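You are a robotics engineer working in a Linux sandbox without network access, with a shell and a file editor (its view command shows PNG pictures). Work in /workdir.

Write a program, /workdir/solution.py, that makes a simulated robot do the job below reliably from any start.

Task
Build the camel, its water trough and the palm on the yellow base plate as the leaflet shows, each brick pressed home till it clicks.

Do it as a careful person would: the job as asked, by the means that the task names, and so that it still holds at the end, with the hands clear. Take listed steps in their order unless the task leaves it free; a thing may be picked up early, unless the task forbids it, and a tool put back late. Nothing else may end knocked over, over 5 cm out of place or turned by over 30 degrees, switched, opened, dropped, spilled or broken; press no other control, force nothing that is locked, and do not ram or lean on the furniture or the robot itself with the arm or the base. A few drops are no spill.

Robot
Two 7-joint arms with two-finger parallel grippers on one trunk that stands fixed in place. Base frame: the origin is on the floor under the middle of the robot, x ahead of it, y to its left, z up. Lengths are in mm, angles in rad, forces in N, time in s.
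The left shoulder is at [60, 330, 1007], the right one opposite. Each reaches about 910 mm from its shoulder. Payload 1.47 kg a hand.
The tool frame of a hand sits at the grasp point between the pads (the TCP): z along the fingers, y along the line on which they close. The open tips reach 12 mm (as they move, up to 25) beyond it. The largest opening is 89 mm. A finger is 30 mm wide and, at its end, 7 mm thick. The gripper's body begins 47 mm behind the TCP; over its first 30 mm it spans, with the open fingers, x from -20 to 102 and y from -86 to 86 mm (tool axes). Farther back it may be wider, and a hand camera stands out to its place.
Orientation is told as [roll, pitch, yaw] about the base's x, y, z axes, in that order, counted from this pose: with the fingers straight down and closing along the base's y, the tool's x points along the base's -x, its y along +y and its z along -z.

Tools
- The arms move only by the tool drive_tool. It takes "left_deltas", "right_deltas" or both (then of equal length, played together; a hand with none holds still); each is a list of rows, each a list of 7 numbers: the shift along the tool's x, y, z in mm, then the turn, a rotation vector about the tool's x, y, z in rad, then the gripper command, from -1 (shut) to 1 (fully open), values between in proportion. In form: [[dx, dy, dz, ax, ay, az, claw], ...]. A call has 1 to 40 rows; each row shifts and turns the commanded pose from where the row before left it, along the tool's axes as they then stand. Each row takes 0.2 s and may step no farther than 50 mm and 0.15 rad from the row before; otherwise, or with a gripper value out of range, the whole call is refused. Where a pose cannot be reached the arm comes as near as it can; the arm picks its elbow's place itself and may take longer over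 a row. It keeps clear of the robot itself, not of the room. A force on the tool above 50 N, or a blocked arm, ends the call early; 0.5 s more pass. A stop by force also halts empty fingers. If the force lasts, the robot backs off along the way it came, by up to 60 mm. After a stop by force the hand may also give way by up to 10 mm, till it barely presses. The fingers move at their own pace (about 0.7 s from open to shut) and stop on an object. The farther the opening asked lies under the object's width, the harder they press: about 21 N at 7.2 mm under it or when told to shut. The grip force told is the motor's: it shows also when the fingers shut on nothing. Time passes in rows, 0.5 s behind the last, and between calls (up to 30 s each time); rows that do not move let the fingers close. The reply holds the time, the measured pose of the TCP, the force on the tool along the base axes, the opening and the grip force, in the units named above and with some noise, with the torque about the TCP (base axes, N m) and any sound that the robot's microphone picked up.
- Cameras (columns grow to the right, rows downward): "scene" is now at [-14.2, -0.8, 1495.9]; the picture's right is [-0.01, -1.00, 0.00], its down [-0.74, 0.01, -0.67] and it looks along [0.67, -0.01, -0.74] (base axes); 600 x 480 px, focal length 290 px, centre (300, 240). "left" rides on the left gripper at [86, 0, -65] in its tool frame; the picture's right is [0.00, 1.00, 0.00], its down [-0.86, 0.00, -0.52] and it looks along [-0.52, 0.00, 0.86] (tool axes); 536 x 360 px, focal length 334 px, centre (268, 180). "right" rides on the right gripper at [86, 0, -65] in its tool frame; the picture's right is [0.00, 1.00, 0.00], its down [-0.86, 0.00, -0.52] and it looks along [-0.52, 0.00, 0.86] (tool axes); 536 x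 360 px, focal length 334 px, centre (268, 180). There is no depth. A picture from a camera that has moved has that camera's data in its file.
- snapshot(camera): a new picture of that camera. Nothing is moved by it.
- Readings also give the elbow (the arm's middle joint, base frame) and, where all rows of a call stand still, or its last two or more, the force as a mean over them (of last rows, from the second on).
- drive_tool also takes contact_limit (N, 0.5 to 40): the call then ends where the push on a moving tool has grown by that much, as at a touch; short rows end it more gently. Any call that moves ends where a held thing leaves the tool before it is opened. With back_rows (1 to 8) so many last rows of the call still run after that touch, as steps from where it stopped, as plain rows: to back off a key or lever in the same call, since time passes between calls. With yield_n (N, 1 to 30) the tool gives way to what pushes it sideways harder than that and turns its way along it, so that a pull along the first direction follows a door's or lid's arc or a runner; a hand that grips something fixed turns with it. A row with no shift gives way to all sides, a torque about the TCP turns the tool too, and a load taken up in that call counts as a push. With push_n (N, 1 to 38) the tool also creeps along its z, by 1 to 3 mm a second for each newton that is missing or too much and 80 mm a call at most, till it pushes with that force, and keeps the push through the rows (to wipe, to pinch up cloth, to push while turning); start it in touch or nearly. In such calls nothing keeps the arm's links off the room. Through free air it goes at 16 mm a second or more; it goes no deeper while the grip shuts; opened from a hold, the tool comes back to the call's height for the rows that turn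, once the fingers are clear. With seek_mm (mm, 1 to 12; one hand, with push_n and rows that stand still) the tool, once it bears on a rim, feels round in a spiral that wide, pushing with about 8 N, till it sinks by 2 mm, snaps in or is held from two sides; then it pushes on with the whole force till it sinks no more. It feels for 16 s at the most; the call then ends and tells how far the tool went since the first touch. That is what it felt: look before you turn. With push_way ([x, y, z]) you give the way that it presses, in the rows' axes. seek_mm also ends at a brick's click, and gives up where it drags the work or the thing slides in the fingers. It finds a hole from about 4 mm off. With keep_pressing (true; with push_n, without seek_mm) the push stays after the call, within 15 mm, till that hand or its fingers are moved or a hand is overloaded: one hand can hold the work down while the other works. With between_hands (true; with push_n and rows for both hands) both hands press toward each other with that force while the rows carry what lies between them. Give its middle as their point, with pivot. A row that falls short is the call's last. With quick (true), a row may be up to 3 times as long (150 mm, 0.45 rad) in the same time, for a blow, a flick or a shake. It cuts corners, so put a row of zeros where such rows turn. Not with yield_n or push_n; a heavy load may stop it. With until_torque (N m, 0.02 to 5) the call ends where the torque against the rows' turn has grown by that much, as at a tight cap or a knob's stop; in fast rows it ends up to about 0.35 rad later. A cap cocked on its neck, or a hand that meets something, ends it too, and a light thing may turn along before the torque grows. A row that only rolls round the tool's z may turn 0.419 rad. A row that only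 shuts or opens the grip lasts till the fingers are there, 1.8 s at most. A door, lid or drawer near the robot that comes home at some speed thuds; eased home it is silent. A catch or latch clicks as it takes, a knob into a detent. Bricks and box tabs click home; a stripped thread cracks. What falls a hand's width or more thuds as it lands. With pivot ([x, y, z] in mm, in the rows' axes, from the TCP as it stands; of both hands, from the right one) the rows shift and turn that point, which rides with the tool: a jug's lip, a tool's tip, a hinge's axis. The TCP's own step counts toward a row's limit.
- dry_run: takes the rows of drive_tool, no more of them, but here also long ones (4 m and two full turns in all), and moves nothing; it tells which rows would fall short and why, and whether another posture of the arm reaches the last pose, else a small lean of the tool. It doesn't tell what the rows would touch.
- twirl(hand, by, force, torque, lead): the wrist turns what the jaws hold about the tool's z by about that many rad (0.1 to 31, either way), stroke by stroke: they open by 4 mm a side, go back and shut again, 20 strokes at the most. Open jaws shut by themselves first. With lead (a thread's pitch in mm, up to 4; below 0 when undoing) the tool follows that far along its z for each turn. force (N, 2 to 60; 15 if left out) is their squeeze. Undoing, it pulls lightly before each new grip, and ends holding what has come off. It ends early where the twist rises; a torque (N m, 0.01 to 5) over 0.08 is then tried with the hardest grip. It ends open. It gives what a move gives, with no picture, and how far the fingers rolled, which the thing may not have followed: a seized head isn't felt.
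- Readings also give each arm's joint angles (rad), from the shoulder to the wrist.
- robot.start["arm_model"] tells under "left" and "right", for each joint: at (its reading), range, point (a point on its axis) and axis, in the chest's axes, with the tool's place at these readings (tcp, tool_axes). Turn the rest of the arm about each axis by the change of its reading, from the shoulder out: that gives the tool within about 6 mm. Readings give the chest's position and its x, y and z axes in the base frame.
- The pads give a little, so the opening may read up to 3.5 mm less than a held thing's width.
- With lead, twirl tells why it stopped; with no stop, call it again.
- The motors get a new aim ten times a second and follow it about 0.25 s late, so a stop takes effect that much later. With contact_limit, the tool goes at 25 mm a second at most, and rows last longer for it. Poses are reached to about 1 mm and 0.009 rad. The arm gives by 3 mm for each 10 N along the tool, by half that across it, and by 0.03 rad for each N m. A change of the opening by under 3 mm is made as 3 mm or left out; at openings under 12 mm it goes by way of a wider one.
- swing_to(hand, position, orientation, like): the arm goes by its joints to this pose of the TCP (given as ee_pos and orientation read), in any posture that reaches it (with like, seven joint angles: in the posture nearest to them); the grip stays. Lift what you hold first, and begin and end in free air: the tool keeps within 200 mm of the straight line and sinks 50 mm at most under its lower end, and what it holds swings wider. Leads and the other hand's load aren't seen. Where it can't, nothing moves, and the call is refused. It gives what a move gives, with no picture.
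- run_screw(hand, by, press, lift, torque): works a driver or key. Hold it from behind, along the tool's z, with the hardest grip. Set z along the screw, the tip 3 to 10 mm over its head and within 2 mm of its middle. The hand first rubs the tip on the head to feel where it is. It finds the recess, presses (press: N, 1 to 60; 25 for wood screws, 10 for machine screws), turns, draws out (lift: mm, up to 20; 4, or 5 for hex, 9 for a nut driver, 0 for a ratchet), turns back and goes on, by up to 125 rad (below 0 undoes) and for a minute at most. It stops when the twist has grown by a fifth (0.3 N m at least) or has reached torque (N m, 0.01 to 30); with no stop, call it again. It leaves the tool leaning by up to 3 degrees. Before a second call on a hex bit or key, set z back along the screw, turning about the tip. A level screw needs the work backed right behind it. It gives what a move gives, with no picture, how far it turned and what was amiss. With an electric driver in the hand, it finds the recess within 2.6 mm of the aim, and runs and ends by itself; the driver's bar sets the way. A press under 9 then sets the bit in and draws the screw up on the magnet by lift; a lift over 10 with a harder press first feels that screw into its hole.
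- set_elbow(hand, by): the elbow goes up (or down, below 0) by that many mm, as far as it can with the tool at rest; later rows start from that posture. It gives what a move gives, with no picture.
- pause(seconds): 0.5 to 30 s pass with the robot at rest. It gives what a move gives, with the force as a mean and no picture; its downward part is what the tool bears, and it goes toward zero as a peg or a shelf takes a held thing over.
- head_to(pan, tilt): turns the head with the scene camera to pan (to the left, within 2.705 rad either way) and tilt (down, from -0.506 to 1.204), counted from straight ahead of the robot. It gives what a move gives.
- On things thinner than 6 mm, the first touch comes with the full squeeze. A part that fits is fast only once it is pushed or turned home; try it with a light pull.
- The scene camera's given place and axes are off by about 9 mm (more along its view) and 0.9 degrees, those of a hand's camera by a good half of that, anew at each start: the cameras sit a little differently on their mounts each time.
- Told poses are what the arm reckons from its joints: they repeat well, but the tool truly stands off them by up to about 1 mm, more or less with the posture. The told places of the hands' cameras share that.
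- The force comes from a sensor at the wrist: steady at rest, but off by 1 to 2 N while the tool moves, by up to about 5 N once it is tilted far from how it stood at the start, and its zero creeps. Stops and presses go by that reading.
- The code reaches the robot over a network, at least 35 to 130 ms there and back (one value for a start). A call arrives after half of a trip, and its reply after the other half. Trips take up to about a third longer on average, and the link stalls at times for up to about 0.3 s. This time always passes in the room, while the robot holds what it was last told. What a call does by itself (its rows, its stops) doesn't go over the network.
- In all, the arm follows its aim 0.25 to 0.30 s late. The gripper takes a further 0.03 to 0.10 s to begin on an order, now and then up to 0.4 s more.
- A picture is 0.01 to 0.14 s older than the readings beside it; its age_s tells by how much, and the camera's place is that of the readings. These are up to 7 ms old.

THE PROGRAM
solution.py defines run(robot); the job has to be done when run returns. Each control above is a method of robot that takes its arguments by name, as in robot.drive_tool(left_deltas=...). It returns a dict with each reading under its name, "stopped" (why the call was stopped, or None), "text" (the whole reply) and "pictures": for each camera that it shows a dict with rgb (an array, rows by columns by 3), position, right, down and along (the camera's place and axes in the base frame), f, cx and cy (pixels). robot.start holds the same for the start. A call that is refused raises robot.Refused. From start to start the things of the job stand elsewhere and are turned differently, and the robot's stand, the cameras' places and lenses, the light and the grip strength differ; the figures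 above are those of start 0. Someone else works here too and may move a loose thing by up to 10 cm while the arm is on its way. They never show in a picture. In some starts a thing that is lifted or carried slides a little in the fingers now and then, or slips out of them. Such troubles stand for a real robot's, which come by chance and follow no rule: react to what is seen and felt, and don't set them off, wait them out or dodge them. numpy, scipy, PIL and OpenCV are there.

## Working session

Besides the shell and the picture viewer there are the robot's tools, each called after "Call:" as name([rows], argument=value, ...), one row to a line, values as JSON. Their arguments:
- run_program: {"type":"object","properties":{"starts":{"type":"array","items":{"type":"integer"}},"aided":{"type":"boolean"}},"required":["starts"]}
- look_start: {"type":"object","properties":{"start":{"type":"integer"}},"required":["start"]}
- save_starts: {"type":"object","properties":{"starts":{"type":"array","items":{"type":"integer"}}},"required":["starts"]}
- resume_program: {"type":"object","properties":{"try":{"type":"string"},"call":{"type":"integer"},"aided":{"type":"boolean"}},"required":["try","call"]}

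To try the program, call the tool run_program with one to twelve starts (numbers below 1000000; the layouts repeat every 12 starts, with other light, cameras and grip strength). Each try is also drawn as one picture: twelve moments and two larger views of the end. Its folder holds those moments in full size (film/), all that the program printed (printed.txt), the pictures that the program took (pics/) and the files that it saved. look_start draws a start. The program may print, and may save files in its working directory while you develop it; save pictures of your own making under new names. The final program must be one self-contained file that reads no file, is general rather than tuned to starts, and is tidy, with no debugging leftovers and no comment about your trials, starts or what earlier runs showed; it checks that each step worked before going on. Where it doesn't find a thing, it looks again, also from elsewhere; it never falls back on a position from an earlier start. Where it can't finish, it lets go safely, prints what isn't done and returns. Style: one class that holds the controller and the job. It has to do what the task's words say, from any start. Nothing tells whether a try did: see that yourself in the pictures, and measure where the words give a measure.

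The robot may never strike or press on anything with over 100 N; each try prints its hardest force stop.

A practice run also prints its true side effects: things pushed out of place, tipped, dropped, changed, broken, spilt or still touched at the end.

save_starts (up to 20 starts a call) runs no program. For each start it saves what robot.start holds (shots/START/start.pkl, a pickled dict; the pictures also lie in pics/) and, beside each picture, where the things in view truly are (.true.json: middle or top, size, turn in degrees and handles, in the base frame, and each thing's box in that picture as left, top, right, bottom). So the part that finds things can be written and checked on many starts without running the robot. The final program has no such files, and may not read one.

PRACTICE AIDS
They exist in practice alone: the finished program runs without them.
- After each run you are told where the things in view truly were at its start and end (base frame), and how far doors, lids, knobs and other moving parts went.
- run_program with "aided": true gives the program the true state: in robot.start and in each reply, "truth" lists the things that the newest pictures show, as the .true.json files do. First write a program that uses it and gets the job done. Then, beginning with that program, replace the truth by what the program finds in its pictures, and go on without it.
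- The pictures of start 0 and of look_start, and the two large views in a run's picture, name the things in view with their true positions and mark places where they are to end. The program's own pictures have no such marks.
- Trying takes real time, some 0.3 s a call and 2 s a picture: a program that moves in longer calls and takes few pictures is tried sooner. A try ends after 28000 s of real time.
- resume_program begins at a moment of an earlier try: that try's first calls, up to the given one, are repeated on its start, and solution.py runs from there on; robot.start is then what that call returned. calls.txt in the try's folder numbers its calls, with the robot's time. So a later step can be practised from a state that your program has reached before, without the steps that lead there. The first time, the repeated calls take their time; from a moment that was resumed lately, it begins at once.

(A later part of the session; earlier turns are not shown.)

```bash
cd /workdir && sed -n 520,760p b_core.py
```

```text
            if quality(view, PLATE, pose) > 0.45:
                view.plate, view.told = inv(view.camera) @ pose, view.camera @ inv(self.mount[hand])
                views.append(view)
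                self.solve_mount(hand, views)
        return views

    def solve_mount(self, hand, views):
        """Fits the camera's mount and the plate's pose to the views; gives the mean error left."""
        corners, start = MODELS["plate"].corners, flat(*self.plate[:2, 3], self.table, yaw_of(self.plate))

        def errors(v):
            plate, mount = start @ flat(v[6], v[7], 0, v[8]), frame(v[:3], v[3:6])
            misses = [(apply(view.told @ mount @ view.plate, corners) - apply(plate, corners)).ravel()
                      * (150 / norm(view.plate[:3, 3])) for view in views]
            return np.concatenate(misses + [v[:3] * 0.1, v[3:6] * 100])

        fit = least_squares(errors, np.zeros(9))
        self.mount[hand], self.plate = frame(fit.x[:3], fit.x[3:6]), start @ flat(fit.x[6], fit.x[7], 0, fit.x[8])
        for view in views:
            view.camera = view.told @ self.mount[hand]
        return abs(fit.fun).mean()

    def feel_table(self, hand, views):
        """Measures the table's height by touching a spot near the plate, which a look then shows to be bare."""
        view, shifts = views[0], sorted(product(range(-180, 1, 20), range(-180, 181, 20)), key=norm)
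        for _ in range(3):
            self.read_table(view)
            touches = (tool((*self.plate[:2, 3] + shift, self.table + tip(NARROW)), -np.pi / 2) for shift in shifts)
            touch = next((pose for pose in touches if self.on_table(pose[:3, 3], 30) and self.reaches(hand, pose, 20)
                          and self.room(apply(pose, hand_points(NARROW))) > 25), None)
            if touch is None or not self.travel(hand, raised(touch, 40), NARROW):
                break
            touched = self.move(hand, raised(touch, -25), step=2.5, contact_limit=3)
            error = self.pose(hand)[2, 3] - touch[2, 3]
            self.withdraw(hand, 60)
            view = self.look(hand)
            spots = project(view, apply(touch, list(product(range(-16, 17, 4), range(-12, 13, 4), [tip(NARROW)]))))
            if touched and coloured(sample(balanced(view, view.free > 0), spots)).mean() < 0.05:
                self.table += error
                self.solve_mount(hand, views)
                self.loose = []
                self.read_table(views[0])
                return
            view = self.find_model(hand)
        raise RuntimeError("the table's height can't be felt")

    def explore(self):
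        """Finds the table, the plate and the leaflet, and calibrates both hands' cameras."""
        for hand in HANDS:
            self.park(hand)
        scene, self.plate = self.scan_scene()
        guess = self.plate
        self.front, self.half_width = table_front(scene, guess)
        self.leaflet = locate(scene, LEAFLET, turned(flat(guess[0, 3] + 180, guess[1, 3], self.table),
                                                     range(-33, 34, 3)), 220, coarse=2)[0]
        views = self.calibrate("right")
        shift = flat(*(self.plate - guess)[:2, 3], 0)
        self.front, self.leaflet = shift @ self.front, shift @ self.leaflet
        self.feel_table("right", views)
        self.front[2, 3] = self.leaflet[2, 3] = self.table
        view = self.overview("right", self.leaflet[:2, 3] - (70, 0), 400, (180, 135, -90))
        if view is not None:
            pose, score = locate(view, LEAFLET, turned(self.leaflet, np.arange(-6, 6.1, 0.75)), 35, coarse=2)
            self.leaflet = pose if score > 0.45 else self.leaflet
            self.read_table(view)
        self.survey("right")
        self.calibrate("left")
        self.survey("left")

    def survey(self, hand, headings=None):
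        """Looks over the hand's side of the table; gives the views."""
        side, views = np.sign(self.shoulder[hand][1]), []
        for y in (130, 280, 430):
            view = self.overview(hand, apply(self.front, (165, side * y, 0)), 370,
                                 headings or (side * 90, -side * 90, 0))
            if view is not None:
                self.read_table(view)
                views.append(view)
        return views

    def read_table(self, view):
        """Brings the list of loose bricks up to date from a hand's picture; finds those that stand on the table."""
        view.scale = view.f / norm(ground(view, view.centre, self.table) - view.camera[:3, 3])
        spots = ground_map(view, self.table)
        ranges = norm(spots - view.camera[:3, 3], axis=2)
        view.fixed = self.model_parts() + self.carried() + [("leaflet", self.leaflet)]
        view.seen = (view.free > 0) & (ranges < 520) & ~covered(view, view.fixed)
        unknown = view.seen & self.on_table(spots, 8)
        if unknown.sum() < 2000:
            return
        view.shares = balanced(view, unknown)
        self.loose = [brick for brick in self.loose if self.follow(view, brick)]
        marked = coloured(view.shares) | (norm(view.field, axis=2) > 0.5)
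        view.marked = marked = shrunk(grown(marked & unknown, 4 * view.scale), 4 * view.scale)
        for _ in range(30):
            marked = marked & ~covered(view, self.screens())
            depth = inwardness(marked) * ranges / view.f
            pixel = np.unravel_index(depth.argmax(), depth.shape)
            if depth[pixel] < 8.5:
                break
            spot = ground(view, pixel[::-1], self.table + 12)
            self.identify(view, flat(*spot[:2], self.table))
            marked &= norm(spots - spots[pixel], axis=2) > 12

    def near(self, brick):
        """The parts that may hide some of a brick."""
        parts = self.screens(brick) + self.model_parts()
        return [part for part in parts if 20 < apart(part[1], brick.place) < 150] + self.carried()

    def follow(self, view, brick):
        """Fits a known brick anew where the picture shows it well; false if it has gone."""
        if share_seen(view, brick.shape, brick.place) < 0.8:
            return True
        distance, colour = norm(view.camera[:3, 3] - brick.place[:3, 3]), brick.colour
        pose = flat(*brick.place[:2, 3], self.table)
        parts = [(brick.shape, inv(pose) @ brick.place)]
        pose, score = locate(view, parts, turned(pose, (0, -3, 3)), 4, self.near(brick))
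        if score < 0.4:
            return score > 0.15 if brick.fallen else score > 0.25 and distance > 1.2 * brick.distance
        if distance < 1.2 * brick.distance:
            brick.place = pose @ parts[0][1]
        if brick.fallen:
            return True
        note_colour(view, brick)
        if distance < 0.9 * brick.distance or brick.colour != colour:
            self.choose_shape(view, brick)
        return distance > 1.1 * brick.distance or not lacks_studs(view, brick.shape, brick.place, self.near(brick))

    def choose_shape(self, view, brick):
        """Of the bricks of its colour that could stand there, takes the one with most edges in the picture."""
        fits, screens = [], self.near(brick)
        for shape in sorted({step.shape for step in STEPS if step.colour == brick.colour}):
            half, parts = MODELS[shape].half, [(shape, SAME)]
            starts = turned(brick.place, range(0, 360 // len(symmetries(shape)), 90))
            pose, score = locate(view, parts, starts, half[0] - 3, screens, 2)
            if (abs(apply(inv(pose), brick.place[:3, 3])[:2]) < half).all():
                fits.append((score, len(agreement(view, parts, pose, screens)), shape, pose))
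        if not fits:
            return False
        level = 0.62 * max(fit[0] for fit in fits)
        score, _, shape, pose = max(fits, key=lambda fit: (fit[0] - level) * fit[1])
        if score < 0.45 or share_seen(view, shape, pose) < 0.9 or lacks_studs(view, shape, pose, screens):
            return False
        brick.shape, brick.place, brick.distance = shape, pose, norm(view.camera[:3, 3] - pose[:3, 3])
        return True

    def identify(self, view, spot):
        """Lists the brick that stands at a spot, if one does."""
        brick = SimpleNamespace(shape="2x2", place=spot, colour=None, purity=-1.0, fallen=False)
        brick.place = locate(view, [("2x2", SAME)], turned(spot, range(0, 90, 6)), 14, self.near(brick), 2)[0]
        note_colour(view, brick)
        if self.choose_shape(view, brick):
            points = apply(brick.place, MODELS[brick.shape].points)
            if all(gap(points, *part) > -4 for part in self.screens()):
                self.loose.append(brick)

    # ------------------------------------------------------------ missing bricks

    def needed(self):
        return Counter(map(name, STEPS[len(self.built) - 1:]))

    def lacks(self, wanted):
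        """Whether fewer bricks of that kind are known than are still needed."""
        return name(wanted) in self.needed() - Counter(map(name, self.loose))

    def strays(self, view, colour):
        """How many mm deep each pixel lies in a patch that no known part accounts for; the right colour adds to it."""
        parts = self.model_parts() + self.screens()
        colours = ["yellow"] + [brick.colour for brick in STEPS[:len(self.built) - 1] + self.loose]
        known, alike = covered(view, parts), (colours_of(view.shares) == colour) & (view.free > 0)
        if colour in ("orange", "brown"):
            alike &= hue(view.shares) < 0.345
        alike = shrunk(grown(alike & (view.marked | known), 2 * view.scale), 2 * view.scale)
        alike &= ~covered(view, [part for part, own in zip(parts, colours) if own == colour])
        return sum(weight * np.minimum(inwardness(mask) / view.scale, 7)
                   for weight, mask in ((1, alike), (0.4, view.marked & ~known)))

    def seek(self, wanted, spot):
        """Looks at a spot from three sides for a brick that may lie in any way, on anything; true once it is listed."""
        hand, views = self.nearest_hands(flat(*spot[:2], self.table))[0], []
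        for heading in self.headings[:3]:
            view = self.overview(hand, spot, 290, np.add(heading, (0, 45, -45, 180)))
            if view is not None:
                self.fit_model(view)
                self.read_table(view)
                if not self.lacks(wanted):
                    return True
                views += [view] * (view.marked is not None)
        return len(views) > 1 and self.fit_stray(views, wanted, spot)

    def fit_stray(self, views, wanted, spot):
        """Finds where the views' stray patches meet in space and fits the brick there; true if it is listed."""
        grid = np.mgrid[-160:161:4, -160:161:4, 8:170:4].reshape(3, 81, -1).transpose(1, 2, 0)
        grid = grid + (*spot[:2], self.table)
        maps = [np.pad(self.strays(view, wanted.colour)[1:-1, 1:-1], 1) for view in views]
        depths = np.array([sample(depth, project(view, grid)).ravel() for view, depth in zip(views, maps)])
        grid = grid.reshape(-1, 3)
        scores = depths.sum(0) - 0.01 * (grid[:, 2] - self.table)
        for _ in range(3):
            if scores.max() < 5:
                break
            near = norm(grid - grid[scores.argmax()], axis=1) < 2 * MODELS[wanted.shape].half[0]
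            core = near & (scores > 0.85 * scores.max())
            middle = grid[core].mean(0)
            screens = [part for part in self.model_parts() + self.screens() if gap(middle[None], *part) < 60]
            order = np.argsort(-depths[:, core].mean(1))
            place, score = lying_pose([views[i] for i in order], wanted.shape, middle, self.table, screens)
            filled = np.concatenate([depth[silhouette(view, wanted.shape, place)] for view, depth in zip(views, maps)])
            if score > 0.33 and score + 0.3 * np.mean(filled > 0) > 0.58 and self.room(
                    body_points(wanted.shape, place)) > -7:
                self.loose.append(SimpleNamespace(colour=wanted.colour, shape=wanted.shape, place=place,
                                                  purity=1.0, distance=290, fallen=True))
                return True
            scores[near] = 0
        return False

    def hunt(self, wanted, spots=()):
        """Looks for a missing brick at the spots, all over the table, on the model, and at kinds listed too often."""
        if any(self.seek(wanted, spot) for spot in spots):
            return
        self.headings.append(self.headings.pop(0))
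        for brick in self.loose:
            doubt(brick)
        for hand in self.nearest_hands(self.pose(self.active or "right")):
            for view in self.survey(hand, self.headings):
                if not self.lacks(wanted):
                    return
                depth = self.strays(view, wanted.colour) if view.marked is not None else np.zeros((1, 1))
                pixel = np.unravel_index(depth.argmax(), depth.shape)
                if depth[pixel] > 2.7 and self.seek(wanted, ground(view, pixel[::-1], self.table + 12)):
                    return
        surplus = Counter(map(name, self.loose)) - self.needed()
        for place in [self.plate] + [brick.place for brick in self.loose if name(brick) in surplus]:
            if self.lacks(wanted):
                self.seek(wanted, place[:3, 3])
```

```bash
cd /workdir && cat c_job.py
```

```text
    # ------------------------------------------------------------ taking and putting down

    def forget(self, brick):
        self.loose = [other for other in self.loose if other is not brick]

    def clearance(self, hand, pose, width, brick=None):
        """The room that the open hand and the wrist have at a grip and on the way in; negative out of reach."""
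        if not (self.reaches(hand, pose) and self.reaches(hand, pose @ BACK)):
            return -1.0
        wrist = pose[:3, 3] - 247 * pose[:3, 2]
        inward = np.cross(pose[:3, 2], np.cross(self.shoulder[hand] - wrist, pose[:3, 2]))
        knuckle = wrist + 76 * inward / norm(inward) + 55 * np.vstack([np.eye(3), -np.eye(3)])
        points = hand_points(width + SPARE)
        points = np.vstack([apply(pose, points), apply(pose @ BACK, points), knuckle])
        return self.room(points, brick) if points[:, 2].min() > self.table + 0.8 else -1.0

    def pick(self, hand, brick, grip, hold):
        """Takes a loose brick after a close look at it; true if it is in the hand."""
        width, wanted = width_in(hold, brick.shape), copy(brick)
        for _ in range(3):
            planned = brick.place
            if not self.travel(hand, planned @ grip @ BACK, width + SPARE):
                return False
            doubt(brick)
            self.read_table(self.look(hand))
            if not any(brick is other for other in self.loose):
                if self.lacks(wanted):
                    self.hunt(wanted, [planned[:3, 3]])
                return False
            if name(brick) != name(wanted) or self.clearance(hand, brick.place @ grip, width, brick) < 1.5:
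                return False
            if apart(planned, brick.place) < 5 and norm(turn_of(inv(planned) @ brick.place)) < 0.15:
                break
        pose = brick.place @ grip
        self.forget(brick)
        self.move(hand, pose @ flat(0, 0, -32))
        if not self.move(hand, pose, contact_limit=5):
            brick.hold = hold.copy()
            brick.hold[::2, 3] = (inv(self.pose(hand)) @ brick.place)[::2, 3]
            self.set_opening(hand, 0)
            if self.grips(hand, width):
                self.held = brick
            else:
                self.set_opening(hand, max(width, self.reading[hand + "_width"]) + SPARE)
        self.move(hand, raised(self.pose(hand), 4), step=4)
        self.move(hand, pose @ BACK, step=20)
        if self.held is None:
            self.read_table(self.look(hand))
        return self.held is not None

    def let_go(self, hand):
        """Opens the hand a little and draws it back; gives the brick, with its place."""
        brick, self.held = self.held, None
        brick.place = self.pose(hand) @ brick.hold
        self.set_opening(hand, min(width_in(brick.hold, brick.shape) + SPARE, WIDE))
        goal = self.pose(hand) @ BACK
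        for _ in range(2):
            if not self.move(hand, goal, step=15):
                break
        return brick

    def let_down(self):
        """Lowers what may still be in the hand straight down until it touches, lets go, and looks for the brick."""
        hand, brick, self.held = self.active, self.held, None
        pose = self.pose(hand)
        if self.call("pause", seconds=0.5)[hand + "_width"] > 5:
            self.move(hand, raised(pose, self.table + tip(0) - pose[2, 3]), step=5, contact_limit=2.5)
            self.set_opening(hand, min(self.reading[hand + "_width"] + SPARE, WIDE))
        self.withdraw(hand, 45)
        self.hunt(brick, [(pose @ brick.hold)[:3, 3]])

    def free_place(self, hand, brick, hold):
        """The nearest place to set a brick down from which it can be taken straight to the model."""
        spots = apply(self.front, [(x, y, 0) for x in range(45, 300, 15) for y in range(-520, 521, 15)])
        spots = [spot for spot in spots if self.reaches(hand, tool(spot + 30 * UP, 0), 25)]
        others = [(*part, 0) for part in self.screens(brick)] + [("plate", place, 25) for place in self.plate_way()]
        number = max(number for number, step in enumerate(STEPS) if name(step) == name(brick))
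        lying, width = setting_down(hold, brick.shape), width_in(hold, brick.shape)
        for margin, spot in product((26, 16), sorted(spots, key=lambda spot: norm(spot - brick.place[:3, 3]))):
            if any(gap(spot[None] + UP, shape, place) < margin + extra + 16 for shape, place, extra in others):
                continue
            yaw = yaw_of(brick.place) if lying[2, 2] > 0.99 else self.bearing(hand, flat(*spot))
            for level in turned(flat(*spot, yaw), (0, 45, -45, 90, -90, 135, -135, 180)):
                points, pose = body_points(brick.shape, level @ lying), level @ lying @ inv(hold)
                moved = SimpleNamespace(shape=brick.shape, place=level)
                if (self.reaches(hand, pose) and self.on_table(points, 22).all()
                        and all(gap(points, shape, place) > margin + extra for shape, place, extra in others)
                        and self.clearance(hand, pose, width, brick) > 6
                        and any(way.cost < 20 for way in self.ways(moved, number, brick, self.site))):
                    return level @ lying
        return None

    def put_down(self):
        """Sets the held brick down on a free place; one that had toppled is tilted so far that it rights itself."""
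        hand, brick = self.active, self.held
        for _ in range(4):
            place = self.free_place(hand, brick, brick.hold)
            if place is None or not self.travel(hand, place @ inv(brick.hold) @ BACK):
                break
            view = self.look(hand)
            self.fit_hold(view)
            self.read_table(view)
            pose = place @ inv(brick.hold)
            if self.room(apply(pose, self.outline(hand))) < 5:
                continue
            self.move(hand, raised(pose, 10), step=15, contact_limit=5)
            self.move(hand, raised(pose, -4), step=2, contact_limit=2.5)
            if self.pose(hand)[2, 3] < pose[2, 3] + 6:
                self.let_go(hand)
                if place[2, 2] < 0.99:
                    return self.hunt(brick, [place[:3, 3]])
                brick.place, brick.fallen = flat(*brick.place[:2, 3], self.table, yaw_of(brick.place)), False
                return self.loose.append(brick)
            self.withdraw(hand, 45)
        return self.let_down()

    def shift(self, brick):
        """Moves a brick to a free place, turning it towards upright; false if no hand can take it."""
        face = int(np.argmax([(brick.place @ face)[2, 2] for face in FACES]))
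        grips = [(grip, inv(aligned)) for grip, aligned in moving_grips(brick.shape, face)]
        if face:
            grips.sort(key=lambda grip: not tips_upwards(setting_down(grip[1], brick.shape), brick.shape))
        for least, (grip, hold), hand in product((4, 1.8), grips, self.nearest_hands(brick.place)):
            if (self.clearance(hand, brick.place @ grip, width_in(hold, brick.shape), brick) > least
                    and self.free_place(hand, brick, hold) is not None):
                if self.pick(hand, brick, grip, hold):
                    self.put_down()
                return True
        return False

    def nearest_hands(self, place):
        return sorted(HANDS, key=lambda hand: norm(place[:3, 3] - self.shoulder[hand]))

    # ------------------------------------------------------------ the working place

    def can_press(self, hand, pose):
        return self.reaches(hand, pose) and gap(apply(pose, hand_points(50)), "leaflet", self.leaflet) > 5

    def workable(self, plate):
        """Whether both hands can press home all bricks that are left with the plate there."""
        return self.on_table(body_points("plate", plate), 5).all() and all(
            any(self.can_press(hand, plate @ pose) for pose in pressing_poses(number))
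            for hand in HANDS for number in range(len(self.built) - 1, len(STEPS)))

    def plate_way(self, site=None):
        """The plate's poses on the straight way from where it is to the working place."""
        site = self.site if site is None else site
        start = np.r_[self.plate[:2, 3], self.table, yaw_of(self.plate)]
        way = np.r_[site[:2, 3] - start[:2], 0, wrapped(yaw_of(site) - start[3])]
        count = int(max(norm(way[:2]), 110 * abs(way[3])) / 8) + 1
        return [flat(*(start + share * way)) for share in np.linspace(0, 1, count + 1)[1:]]

    def blockers(self, site):
        way = self.plate_way(site)
        points = {id(brick): body_points(brick.shape, brick.place) for brick in self.loose}
        return [brick for brick in self.loose if gap(points[id(brick)], "plate", site) < 16
                or min(gap(points[id(brick)], "plate", place) for place in way) < 6]

    def choose_site(self):
        """A working place near the table's edge, between the shoulders, with few bricks in the way."""
        middle = np.mean([self.shoulder[hand][1] for hand in HANDS]) - self.front[1, 3]
        sites = [self.front @ flat(x, middle + y, 0, side * np.pi / 2) for side in (-1, 1)
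                 for x, y in product((85, 100, 70, 55), (15, 30, 0, 45, -15))]
        sites = [site for site in sites if abs(wrapped(yaw_of(site) - yaw_of(self.plate))) < 2 and self.workable(site)]
        if not sites:
            raise RuntimeError("there is no place for the plate that both hands reach")
        return min(sites, key=lambda site: len(self.blockers(site)))

    def plate_grips(self):
        """Tool poses on the plate to slide it by, with the width they grip: its own edges, or a brick on it."""
        width, grips = 2 * MODELS["plate"].half[1], []
        for pitch, along, yaw in product((0, 20, -20, 40), (0, 40, -40, 80, -80, 96, -96), (0, np.pi)):
            pose = flat(along, 0, 0, yaw) @ frame(turn=(0, -np.radians(pitch), 0)) @ DOWN @ flat(0, 0, -tip(width))
            grips.append((raised(pose, 1 + 15 * abs(pose[2, 0])), width, width + 18))
        for number, step in enumerate(STEPS[:len(self.built) - 1]):
            for pose in pressing_poses(number):
                width = width_in(inv(pose) @ step.place, step.shape)
                grips.append((pose, width, width + SPARE))
        return [(grip, width, opening) for grip, width, opening in grips
                if all(gap(apply(grip, hand_points(opening)), *part) > 2 for part in self.built)]

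    def bring_plate(self):
        """Slides the plate, with all that is on it, to the working place."""
        for (grip, width, opening), hand in product(self.plate_grips(), HANDS):
            poses = [place @ grip for place in [self.plate] + self.plate_way()]
            points = hand_points(opening)
            if all(self.reaches(hand, pose) and self.room(apply(pose, points), model=False) > 3 for pose in poses):
                break
        else:
            raise RuntimeError("no hand can take the plate")
        planned = self.plate
        if not self.travel(hand, planned @ grip @ BACK, opening):
            return
        view = self.look(hand)
        if not self.fit_model(view):
            self.read_table(self.find_model(hand))
            return
        self.read_table(view)
        if self.blockers(self.site):
            return
        pose = flat(*self.plate[:2, 3], self.table, yaw_of(self.plate)) @ grip
        self.move(hand, raised(pose, 25))
        if not self.move(hand, pose, contact_limit=5) or self.pose(hand)[2, 3] < pose[2, 3] + 2:
            self.set_opening(hand, 0)
            if self.grips(hand, width):
                way = [raised(place @ grip, 2.5) for place in [self.plate] + self.plate_way()]
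                self.drive(hand, way + [self.site @ grip], contact_limit=10)
                self.plate = self.pose(hand) @ inv(grip)
            self.set_opening(hand, opening)
        self.withdraw(hand, 45)
        if not self.fit_model(self.look(hand)):
            self.find_model(hand)

    # ------------------------------------------------------------ building

    def ways(self, brick, number, but=None, plate=None):
        """The ways to take a loose brick and press it home in one go, each with a cost."""
        step, plate = STEPS[number], self.plate if plate is None else plate
        for hand, (rank, pose), turn in product(HANDS, enumerate(pressing_poses(number)), symmetries(step.shape)):
            seat = step.place @ turn
            grip = inv(seat) @ pose
            if self.can_press(hand, plate @ pose):
                room = self.clearance(hand, brick.place @ grip, width_in(inv(grip), step.shape), but or brick)
                if room > 2:
                    roll = self.split(hand, brick.place @ grip)[3] - self.split(hand, plate @ pose)[3]
                    yield SimpleNamespace(hand=hand, brick=brick, grip=grip, seat=seat,
                                          cost=6 * rank + 4 * max(7 - room, 0) + 2 * abs(roll))

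    def sits_well(self, hand, way):
        """Whether the brick, as it now sits in the hand, can still be pressed home."""
        slid = self.held.hold @ way.grip
        pose = way.seat @ inv(self.held.hold)
        points = apply(pose, hand_points(width_in(self.held.hold, self.held.shape) + SPARE))
        return (norm(turn_of(slid)) < 0.06 and abs(slid[0, 3]) < 3.5 and self.held.hold[2, 3] < 37
                and self.reaches(hand, self.plate @ pose) and min(gap(points, *part) for part in self.built) > 1.2)

    def line_up(self, hand, way):
        """Brings the held brick near its studs and sees both at once; false if that can't be done as things stand.

        The longest brick would hide the whole plate, so it is kept to the side for that.
        """
        top = max(place[2, 3] for _, place in self.built) + HEIGHT + STUD_HEIGHT - way.seat[2, 3]
        height = max(top + 12, 18) if apart(self.pose(hand), self.plate @ way.seat) > 55 else 18
        aside = -45 * np.sign(self.plate[0, 1]) if self.held.shape == "2x8" else 0
        for _ in range(6):
            goal = self.plate @ flat(2.5, aside, height) @ way.seat @ inv(self.held.hold)
            if apart(goal, self.pose(hand)) > 8:
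                if not self.travel(hand, goal):
                    return False
            elif self.move(hand, goal, contact_limit=5):
                self.withdraw(hand, 30)
            view = self.look(hand)
            if not self.fit_hold(view):
                return False
            if not self.fit_model(view):
                self.read_table(self.find_model(hand))
                height = max(top + 12, 18)
                continue
            if not self.sits_well(hand, way):
                return False
            miss = inv(self.plate @ flat(2.5, aside, 18) @ way.seat) @ view.tool @ self.held.hold
            if norm(miss[:2, 3]) < 1.5 and abs(miss[2, 3]) < 4:
                return True
            height = 18
        return False

    def push(self, hand, goal, limit):
        """Presses down from where the hand is until a click or a force.

        The soft arm slides outward and tilts under load, so each stroke makes up for both.
        Gives the click, how far the brick sank, and its last height over the goal.
        """
        start, rest, levels, joints = self.aim[hand], self.force(hand) * (1, 1, 0), [], self.joints
        bearing = self.bearing(hand, goal)
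        slant = -np.array([0.35 * np.cos(bearing), 0.35 * np.sin(bearing), 1])
        shift, tilt, force = np.zeros(3), np.zeros(3), self.force(hand) - rest
        for _ in range(16):
            shift += np.clip(0.8 * (limit - force[2]), 1.5, 3) * slant + 0.25 * force * (1, 1, 0)
            tilt -= 0.6 * turn_of(self.pose(hand) @ inv(goal)) * (1, 1, 0)
            stopped = self.drive(hand, [frame(start[:3, 3] + shift, tilt) @ frame(turn=turn_of(start))])
            force, level = self.force(hand) - rest, self.pose(hand)[2, 3] - goal[2, 3]
            if force[2] > 2:
                levels.append(level)
            sunk = levels[0] - level if levels else 0.0
            if stopped or self.joints > joints or force[2] > limit or (self.held and force[2] > 13 and sunk < 0.25):
                break
        self.drive(hand, [flat(*(self.pose(hand) - goal)[:3, 3]) @ goal])
        return SimpleNamespace(clicked=self.joints > joints, sunk=sunk, level=level)

    def press(self, hand, goal):
        """Steers the held brick onto its studs and presses; None if it meets something on the way."""
        foot, shift, rest = (0, 0, self.held.hold[2, 3]), np.zeros(3), self.force(hand)[2]
        if apart(self.pose(hand), goal) > 8 and self.move(hand, raised(goal, 16), step=12, contact_limit=5):
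            return None
        for height in (11, 8.4, 7.1, 5.8, 4.5, 3.2, 1.9):
            self.drive(hand, [flat(*shift) @ raised(goal, height)])
            push, miss = self.force(hand)[2] - rest, apply(self.pose(hand), foot) - apply(goal, foot)
            if miss[2] > 7 and push > 3:
                return None
            if miss[2] < 5.5 and push > 1.2:
                break
            shift -= (0.5 if height > 8 else 0.3) * miss * (1, 1, 0)
        return self.push(hand, goal, 18)

    def hangs_on(self, hand, way):
        """Whether the model has come up with the lifted brick, which then is part way on its studs."""
        view, fits = self.look(hand), []
        lifted = view.tool @ self.held.hold
        for pose in (self.plate, lifted @ inv(raised(way.seat, 3))):
            pose = refine(view, self.built, pose, (2, 2, 2, 0.02, 0.02, 0.02), self.carried())
            fits.append((quality(view, self.built, pose, self.carried()), (inv(pose @ way.seat) @ lifted)[2, 3]))
        score, height = max(fits)
        return score > 0.4 and height < 6

    def seat_brick(self, hand, way):
        """Presses the held brick onto its studs; gives what the last press showed, or None if it won't go on.

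        The picture tells least about the brick's distance from the camera. Where the brick comes to
        rest on top of the studs, the height of that touch tells the rest.
        """
        nearer = 0.6
        for nudge in ((0, 0), (0, 0), (-0.4, 0), (0.4, 0), (0, 0.5), (0, -0.5)):
            if not self.line_up(hand, way):
                return None
            sight = (86, 0, -50) - self.held.hold[:3, 3]
            sight /= norm(sight)
            goal = self.plate @ flat(*nudge, 0) @ way.seat @ inv(flat(*nearer * sight) @ self.held.hold)
            result = self.press(hand, goal)
            if result is None:
                self.withdraw(hand, 25)
                return None
            if result.clicked or result.sunk > 0.5 or self.held.shape == "2x8":
                return result
            nearer = np.clip(nearer + (result.level - STUD_HEIGHT) / sight[2], -1, 2)
            resting = self.aim[hand]
            self.withdraw(hand, 7)
            if self.hangs_on(hand, way):
                self.move(hand, resting, step=3, contact_limit=3)
                return result
        return None

    def standing_proud(self, hand, brick, seat):
        """Finds a brick that was let go on the model; gives how high it stands over its seat, or None."""
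        view = self.look(hand)
        if not self.fit_model(view, [(brick.shape, self.plate @ seat)]):
            self.find_model(hand)
            return None
        parts, seat, screens = [(brick.shape, SAME)], self.plate @ seat, self.model_parts()
        fits = [refine(view, parts, raised(seat, height), (play, play, 1.5, 0.015, 0.015, play / 50), screens)
                for height, play in ((0, 0.05), (0, 1), (4, 1))]
        scores = [quality(view, parts, pose, screens) for pose in fits]
        if max(scores) < 0.4:
            return None
        brick.place = fits[np.argmax(scores)]
        return min(apply(inv(seat) @ pose, MODELS[brick.shape].studs)[:, 2].max() - HEIGHT
                   for pose, score in zip(fits, scores) if score > max(scores) - 0.04)

    def press_from_above(self, hand, pose):
        """Presses on a brick's studs with the fingers together, until a click or a firm force."""
        goal = self.plate @ pose
        self.move(hand, raised(goal, 15), NARROW)
        self.move(hand, goal, step=3, contact_limit=3)
        self.push(hand, goal, 35)
        self.move(hand, raised(goal, 26), step=15)

    def press_again(self):
        """A joint has popped: presses on the uncovered bricks, newest first, until it has clicked home."""
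        count = len(self.built) - 1
        for number in reversed(range(count)):
            step = STEPS[number]
            for shift, pose, hand in product((0, -6, 6), pressing_poses(number), HANDS):
                pose = on_studs(step, pose, shift)
                points = apply(raised(pose, 2), hand_points(NARROW))
                if (self.joints < count and self.reaches(hand, self.plate @ pose)
                        and all(gap(points, *part) > 1.5 for part in self.built)):
                    if self.travel(hand, self.plate @ raised(pose, 26), NARROW) and self.fit_model(self.look(hand)):
                        self.press_from_above(hand, pose)
                    break
        if self.joints < count:
            print("All bricks were pressed firmly again, but one click is still missing.")
        self.joints = count

    def fit_brick(self, hand, way):
        """Builds the held brick in; true once it has clicked and is seen to be home."""
        if self.seat_brick(hand, way) is None:
            return False
        brick, count, pose = self.let_go(hand), len(self.built), way.seat @ way.grip
        for tries_left in (2, 1, 0):
            proud = self.standing_proud(hand, brick, way.seat)
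            if proud is None:
                self.travel(hand, self.plate @ pose @ BACK)
            elif proud < 1.5 and (self.joints >= count or not tries_left):
                self.joints = min(self.joints, count)
                return True
            elif tries_left == 2 or tries_left and proud < 3.3:
                self.press_from_above(hand, on_studs(STEPS[count - 1], pose))
        if self.joints >= count:
            raise RuntimeError(f"the {name(brick)} has clicked but doesn't sit right")
        brick.fallen = True
        self.loose.append(brick)
        return False

    def build_step(self):
        """Builds the next brick in, or else brings it or what is in its way to a better place."""
        number = len(self.built) - 1
        step = STEPS[number]
        bricks = [brick for brick in self.loose if name(brick) == name(step)]
        ways = [way for brick in bricks if not brick.fallen for way in self.ways(brick, number)]
        if ways:
            way = min(ways, key=lambda way: way.cost + 8 * (way.hand != self.active)
                      + apart(way.brick.place, self.plate) / 20)
            if self.pick(way.hand, way.brick, way.grip, inv(way.grip)) and self.fit_brick(way.hand, way):
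                self.built.append((step.shape, step.place))
            return
        neighbours = [other for other, brick in product(self.loose, bricks) if other is not brick
                      and gap(body_points(brick.shape, brick.place), other.shape, other.place) < 22]
        if not any(self.shift(brick) for brick in bricks + neighbours):
            self.loose = [brick for brick in self.loose if name(brick) != name(step)]
            self.hunt(step)

    def advance(self):
        """Does the next thing that brings the job on."""
        if self.held is not None:
            return self.put_down()
        for step in STEPS[len(self.built) - 1:]:
            if self.lacks(step) and name(step) not in self.hunted:
                self.hunt(step)
                self.hunted |= {name(step)} if self.lacks(step) else set()
        self.site = self.plate if self.workable(self.plate) else self.choose_site()
        fallen = [brick for brick in self.loose if brick.fallen]
        if any(self.shift(brick) for brick in fallen + self.blockers(self.site)):
            return None
        if self.site is not self.plate:
            return self.bring_plate()
        if self.joints < len(self.built) - 1:
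            return self.press_again()
        return self.build_step()

    def attempt(self, action):
        """Runs an action; if a brick slips out meanwhile, it is looked for."""
        try:
            action()
        except InterruptedError as trouble:
            print(f"Looking again, because {trouble}.")
            self.let_down()

    def inspect(self):
        """Sees from above that each uncovered brick is still in its place."""
        view = self.find_model(self.active or "right")
        parts = self.model_parts()
        for step, part in zip(STEPS, parts[1:]):
            values = agreement(view, [part], SAME, [other for other in parts if other is not part])
            if len(values) > 70 and values.mean() < 0.3:
                raise RuntimeError(f"the {name(step)} has left its place")

    def build(self):
        self.explore()
        for count, step in enumerate(STEPS, 1):
            for _ in range(20):
                if len(self.built) == count:
                    self.attempt(self.advance)
            if len(self.built) == count:
                raise RuntimeError(f"the {name(step)} can't be put in place")
        if self.joints < len(STEPS):
            self.press_again()
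        self.inspect()

    def run(self):
        try:
            self.build()
            print("The camel, its trough and the palm are built.")
        except (RuntimeError, self.robot.Refused) as trouble:
            left = ", ".join(name(step) for step in STEPS[len(self.built) - 1:])
            print(f"Not finished, because {trouble}. Bricks not built in: {left or 'none'}.")
        finally:
            if self.held is not None:
                self.attempt(self.put_down)
            if self.active is not None:
                self.park(self.active)


def run(robot):
    CamelBuilder(robot).run()
```

```bash
cd /workdir && cat dev.py; cat sm.py; cat lg.sh; cat dbg.py; cat t27.py; nproc
```

```text
# ================================================================ DEV WRAPPER
import pickle, time, traceback, base64, builtins, warnings
from copy import deepcopy
warnings.filterwarnings("ignore", message="Gimbal")
np.set_printoptions(precision=2, suppress=True, linewidth=220)
LOG = []
def pr(T): return str(np.r_[T[:3, 3], np.degrees(Rotation.from_matrix(T[:3, :3]).as_euler('xyz'))].round(2).tolist()).replace(',', '')
def fmt(a):
    if isinstance(a, np.ndarray) and a.shape == (4, 4): return pr(a)
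    if isinstance(a, SimpleNamespace):
        if hasattr(a, 'grip'): return 'way(%s %s grip%s cost %.0f)' % (a.hand, fmt(a.brick), pr(a.grip), a.cost)
        if hasattr(a, 'colour'): return '<%s %s %s%s>' % (a.colour, a.shape, pr(a.place), ' FALLEN' * getattr(a, 'fallen', 0))
        if hasattr(a, 'clicked'): return '%s sunk %.1f level %.1f' % (a.clicked, a.sunk, a.level)
        return '<view>'
    if isinstance(a, float): return '%.2f' % a
    if isinstance(a, (list, tuple)): return '(' + ' '.join(fmt(x) for x in a) + ')'
    return str(a)[:100]
class Proxy:
    def __init__(s, robot): s.r, s.n, s.start, s.Refused, s.t, s.depth = robot, 0, robot.start, robot.Refused, robot.start['clock'], 0; s.f = open('log.txt', 'w'); s.ctx = None; s.truth = None
    def log(s, *a): s.f.write('%4d %6.1f %s%s\n' % (s.n, s.t, ' ' * s.depth, ' '.join(str(x) for x in a))); s.f.flush()
    def __getattr__(s, k):
        def call(**kw):
            r = getattr(s.r, k)(**kw); s.n += 1; s.t = r.get('clock', s.t)
            if k != 'drive_tool' and r.get('heard'): s.log('HEARD', k, r['heard'])
            if r.get('truth'): s.truth = r['truth']
            if k == 'swing_to': s.log('SWING', kw['hand'], r[kw['hand'] + '_joint angles'], r['text'][-150:].replace('\n', ' '))
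            if k == 'drive_tool':
                h = 'left' if 'left_deltas' in kw else 'right'; extra = ''
                if s.ctx is not None:
                    P = frame(r[h + '_ee_pos'], Rotation.from_euler('xyz', r[h + '_orientation']).as_rotvec()) @ frame(turn=(0, np.pi, 0))
                    extra = 'REL' + pr(inv(s.ctx) @ P)
                if extra or r['stopped'] or r.get('heard') or VERBOSE or 'out of reach' in r['text']:
                    s.log('.', h[0], len(kw[h + '_deltas']), extra or r[h + '_ee_pos'], 'F', r[h + '_force'], 'M', r[h + '_moment'], 'w', r[h + '_width'], 'g', r[h + '_gripper_force'], r.get('heard', ''), (r['stopped'] or '')[:90], 'OUT OF REACH' * ('out of reach' in r['text']))
            return r
        return call
VERBOSE = False
KEEP = 'mount table front half_width plate site leaflet built loose active held opening joints hunted'.split()
def room_plate(s, p): return gap(np.r_[p[:2, 3], s.table + 3][None], 'plate', s.plate)
class Dev(CamelBuilder):
    shots = []; states = {}; drops = Counter()
    def state(s): return deepcopy({k: getattr(s, k) for k in KEEP})
    def look(s, hand):
        v = super().look(hand); s.shots.append((s.robot.n, hand, v.tool, s.reading[hand + '_width'], s.state(), s.robot.truth)); s.robot.log('LOOK', hand, pr(v.tool), 'J', np.array(s.reading[hand + '_joint angles']), np.array(s.reading[hand + '_elbow']).round()); return v
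    def fit_model(s, view, *a):
        ok = super().fit_model(view, *a); s.robot.log('model', ok, pr(s.plate), 'q %.2f' % quality(view, s.built, s.plate, s.screens() + s.carried())); return ok
    def fit_hold(s, view):
        old = s.held.hold; ok = super().fit_hold(view); s.robot.log('hold', ok, s.held.hold[:3, 3], 'change', pr(s.held.hold @ inv(old)), 'q %.2f' % quality(view, [(s.held.shape, SAME)], view.tool @ s.held.hold)); return ok
    def read_table(s, view):
        old = {id(b): (name(b), b) for b in s.loose}; t = time.time(); super().read_table(view)
        new = [fmt(b) for b in s.loose if id(b) not in old or old[id(b)][0] != name(b)]; gone = [fmt(b) for n, b in old.values() if not any(b is o for o in s.loose)]
        if new or gone or time.time() - t > 2: s.robot.log('table', len(s.loose), 'new', new, 'gone', gone, '%.1fs' % (time.time() - t))
    def press(s, hand, goal):
        s.robot.ctx = goal
        try: r = super().press(hand, goal)
        finally: s.robot.ctx = None
        if r and r.clicked and PROBE:
            keep = s.plate, s.held.hold; seat = inv(s.plate) @ goal @ s.held.hold; v = s.look(hand); s.fit_hold(v); s.fit_model(v)
            s.robot.log('PROBE', hand, 'tool-frame bias', pr(s.held.hold @ inv(s.plate @ seat) @ v.tool), 'seat-frame', pr(inv(s.plate @ seat) @ v.tool @ s.held.hold))
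        return r
    def press_from_above(s, hand, pose):
        s.robot.ctx = s.plate @ pose; j = s.joints
        try: super().press_from_above(hand, pose); return s.joints > j
        finally: s.robot.ctx = None
    def drive(s, hand, poses, opening=None, **options):
        if s.held is not None and DROP and len(poses) > 3 and not options and s.rng.random() < DROP and s.drops[name(s.held), len(s.built)] < 1 and len(s.built) not in NODROP:
            near = [i for i, p in enumerate(poses) if room_plate(s, p @ s.held.hold) < 25]
            i = s.rng.choice(near) if near and s.rng.random() < 0.75 else s.rng.integers(len(poses))
            p = poses[i] @ s.held.hold
            if s.on_table(p[:3, 3], 55) and p[2, 3] > s.table + 25:
                s.drops[name(s.held), len(s.built)] += 1
                super().drive(hand, poses[:i + 1], opening); held, s.held = s.held, None
                t = s.rng.normal(0, 0.25, 3) * (s.rng.random() < 0.6)
                if s.rng.random() < 0.3 and s.room(apply(raised(s.aim[hand], 30) @ frame(turn=(0, -1, 0)), hand_points(40))) > 10: t = np.array([0, -1.0, 0])
                super().drive(hand, [raised(s.aim[hand], 30 * k / 8 * t.any()) @ frame(turn=t * k / 8) for k in range(1, 9)])
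                s.robot.log('DEVDROP', name(held), pr(s.pose(hand) @ held.hold))
                super().drive(hand, [s.aim[hand]] * 3, min(WIDE, width_in(held.hold, held.shape) + 14)); super().drive(hand, [s.aim[hand]] * 3, 0); s.held = held; s.check_hold()
        return super().drive(hand, poses, opening, **options)
    def advance(s):
        s.states[s.robot.n] = s.state(); s.robot.log('== ADVANCE step', len(s.built), name(STEPS[len(s.built) - 1]), 'cpu %.0f' % time.process_time()); s.save(); return super().advance()
    def save(s): pickle.dump((s.shots, s.states), open('dev.pkl', 'wb'))
def traced(n):
    inner = getattr(Dev, n)
    def f(s, *a, **k):
        s.robot.log('>', n, *[fmt(x) for x in a]); s.robot.depth += 1
        try: r = inner(s, *a, **k)
        finally: s.robot.depth -= 1
        if r is not None: s.robot.log('<', n, fmt(r))
        return r
    setattr(Dev, n, f)
for n in TRACE if 'TRACE' in dir() else 'calibrate feel_table survey pick put_down shift bring_plate line_up press hangs_on standing_proud press_from_above let_down hunt seek fit_stray press_again inspect find_model spot_model choose_site let_go'.split(): 
    if hasattr(Dev, n): traced(n)
_travel = Dev.travel
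def travel(s, hand, goal, opening=None):
    ok = _travel(s, hand, goal, opening)
    if not ok: s.robot.log('TRAVEL FAILED', hand, pr(goal), 'at', pr(s.pose(hand)), s.reading[hand + '_joint angles'])
    return ok
Dev.travel = travel
DROP = 0; NODROP = (); PROBE = False; RESUME = None; STOP = 99
def run(robot):
    p = Proxy(robot); c = Dev(p); c.rng = np.random.default_rng(int(robot.start['pictures']['scene']['rgb'].sum()))
    if RESUME:
        for k, v in pickle.loads(base64.b64decode(RESUME)).items(): setattr(c, k, v)
        c.explore = lambda: None
    adv = c.advance
    def advance():
        if len(c.built) > STOP: raise RuntimeError('dev stop')
        adv()
    c.advance = advance
    try: c.run()
    except Exception: p.log(traceback.format_exc()); print(traceback.format_exc()[-200:])
    c.save(); print('built', len(c.built) - 1, 'calls', p.n, 'clock', p.t, 'cpu %.0f' % time.process_time())
"one line a start: what happened"
import sys,glob,re
for f in sorted(glob.glob(f'runs/{sys.argv[1]}_start*/log.txt'),key=lambda f:int(f.split('start')[1].split('/')[0])):
    L=open(f).read().split('\n'); out=[]; step=0
    for l in L:
        w=l.split()
        if len(w)<4: continue
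        if '== ADVANCE' in l and w[5].isdigit(): step=int(w[5])
        ev=None
        if '< press False' in l: ev='miss(%s,%s)'%(w[6],w[8])
        elif 'DEVDROP' in l: ev='drop@'+w[0]
        elif '> let_down' in l and 'drop' not in (out[-1][1] if out else ''): ev='LOSE@'+w[0]
        elif '< fit_stray' in l: ev='stray'+w[4][0]
        elif '< seek' in l and not out[-1][1].startswith('stray'): ev='seek'+w[4][0]
        elif ' pop' in l: ev='POP@'+w[0]
        elif '> press_again' in l: ev='AGAIN@'+w[0]
        elif '> find_model' in l: ev='find@'+w[0]
        elif '< hangs_on True' in l: ev='HANG@'+w[0]
        elif '< press_from_above' in l: ev='above'+w[4][0]
        elif '> shift' in l: ev='sh'
        elif '> put_down' in l: ev='pd'
        elif '< pick False' in l: ev='PICKF@'+w[0]
        elif '< line_up False' in l: ev='LINEF@'+w[0]
        elif '> survey' in l and step: ev='SURVEY@'+w[0]
        elif 'SWING' in l: ev='swing'
        elif 'TRAVEL FAILED' in l: ev='TRAVELF@'+w[0]
        elif '> bring_plate' in l: ev='bring'
        elif 'Traceback' in l: ev='CRASH'
        if ev: out.append((step,ev))
    s=''; last=None
    for st,ev in out[:150]: s+=(' | %d: '%st if st!=last else ' ')+ev; last=st
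    print(f.split('/')[1][4:],'t',[l for l in L if l[:4].strip().isdigit()][-1].split()[1],'step',step,s.replace('sh pd','S'))
#!/bin/bash
# lg.sh RUN FROM TO [grep -v pattern] : compact log
awk -v a=$2 -v b=$3 '$1+0>=a && $1+0<=b' /workdir/runs/$1/log.txt | grep -v "${4:-XXXX}" | sed 's/orange/o/g; s/brown/b/g; s/np.float64//g; s/ 0.0 0.0 / /g; s/, / /g; s/stopped in row/STOP/; s/the force on the tool changed by as much.*/touch/; s/  */ /g' | cut -c1-${5:-150}
import sys,json,pickle,glob,time
exec(open('a_vis.py').read()+open('b_core.py').read()+open('c_job.py').read())
from t5 import pr,draw,mont
np.set_printoptions(precision=2,suppress=True,linewidth=200)
class Fake:
    start=pickle.load(open('shots/0/start.pkl','rb'))
_c={}
def shots(run):
    if run not in _c: _c[run]=pickle.load(open(f'runs/{run}/dev.pkl','rb'))[0]
    return _c[run]
def picture(run,n):
    S=shots(run); k=[s[0] for s in S].index(n); hand=S[k][1]
    j=sum(s[1]==hand for s in S[:k])
    f=[f for f in sorted(glob.glob(f'runs/{run}/pics/*_{hand}.png'),key=lambda f:int(f.split('/')[-1].split('_')[0])) if '/000_' not in f][j]
    p=json.load(open(f[:-3]+'json')); p['rgb']=cv2.imread(f)[:,:,::-1].copy(); return p,S[k]
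def at(run,n):
    "controller state and view just after the look with call number n"
    from copy import deepcopy
    p,(n,hand,T,w,st,truth)=picture(run,n); c=CamelBuilder(Fake)
    for k,v in deepcopy(st).items(): setattr(c,k,v)
    c.reading=dict(c.reading); c.reading[hand+'_width']=w; c.reading[hand+'_ee_pos']=T[:3,3]
    c.reading[hand+'_orientation']=Rotation.from_matrix((T@frame(turn=(0,-np.pi,0)))[:3,:3]).as_euler('xyz')
    c.robot=SimpleNamespace(snapshot=lambda camera:{'pictures':{hand:p}},pause=lambda **k:c.reading); c.active=hand
    v=c.look(hand); v.truth=truth; v.p=p; return c,v
def overlay(c,v,scale=1.5):
    it=[([(b.shape,SAME)],b.place) for b in c.loose if apart(b.place,v.camera)<450]+[(c.built,c.plate)]
    if c.held is not None: it.append(([(c.held.shape,SAME)],v.tool@c.held.hold))
    return draw(v,it,scale)
if __name__=='__main__':
    run=sys.argv[1]; ns=eval(sys.argv[2]); sc=float(sys.argv[4]) if len(sys.argv)>4 else 1.5; ims=[]
    for n in ns:
        c,v=at(run,n); ims.append(overlay(c,v,sc) if len(sys.argv)<6 else cv2.resize(v.rgb.astype(np.uint8),None,fx=sc,fy=sc,interpolation=cv2.INTER_CUBIC))
    mont(ims,int(sys.argv[3]),'tmp/m.png',1,ns)
"bench for fit_stray"
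from dbg import *
N={'2x2':'two-by-two brick','2x4':'two-by-four brick','2x8':'two-by-eight brick','2x2 sloped':'two-by-two sloped brick','2x3 sloped':'two-by-three sloped brick'}
cases=pickle.load(open('tmp/cases.pkl','rb'))
def fallen_truth(k):
    out=[t for t in k['truth'] if t['name']==k['colour']+' '+N[k['shape']] and norm(np.subtract(t['centre'][:2],k['spot'][:2]))<170 and t['centre'][2]>700]
    return out
def load(k):
    vs=[]
    c=at(k['run'],k['looks'][-1])[0]
    for n in k['looks']:
        c1,v=at(k['run'],n); c.active=c1.active; c.reading=c1.reading; c.fit_model(v); c.read_table(v)
        if v.marked is not None: vs.append(v)
    return c,vs
def pick_cases():
    sel=[];seen=set()
    for i,k in enumerate(cases):
        T=[t for t in fallen_truth(k) if t['tilt']>3]
        key=(k['run'],k['res'],tuple((tuple(np.round(np.array(t['centre'])/6)),round(t['tilt']/10)) for t in T))
        if key not in seen: seen.add(key); sel.append(i)
    return sel
def centre(shape,place):
    o=MODELS[shape].outer; return apply(place,(o.min(0)+o.max(0))/2)
if __name__=='__main__':
    sel=eval(sys.argv[1]) if sys.argv[1][0]=='[' else pick_cases()[int(sys.argv[1])::2]
    for i in sel:
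        k=cases[i]; c,vs=load(k); w=SimpleNamespace(colour=k['colour'],shape=k['shape']); t0=time.process_time()
        ok=len(vs)>1 and c.fit_stray(vs,w,k['spot']); dt=time.process_time()-t0
        T=fallen_truth(k); s='%3d %s %d %s %s was %d now %d %.0fs'%(i,k['run'][2:].replace('_start','_'),k['looks'][-1],k['colour'][:2],k['shape'],k['res'],ok,dt)
        if ok:
            b=c.loose[-1]; m=centre(b.shape,b.place); tilt=np.degrees(np.arccos(np.clip(b.place[2,2],-1,1)))
            t=min(T,key=lambda t:norm(t['centre']-m),default=None)
            s+=' q %.2f'%np.concatenate([agreement(v,[(b.shape,SAME)],b.place,c.near(b)) for v in vs]).mean()
            s+=' err %.1f tilt %.0f/%s z %.0f'%(norm(t['centre']-m),tilt,t['tilt'],t['centre'][2]) if t else ' NO TRUTH %s'%m.round()
        else: s+=' truth '+str([(t['centre'],t['tilt']) for t in T if t['tilt']>3])
        print(s,flush=True)
2
```

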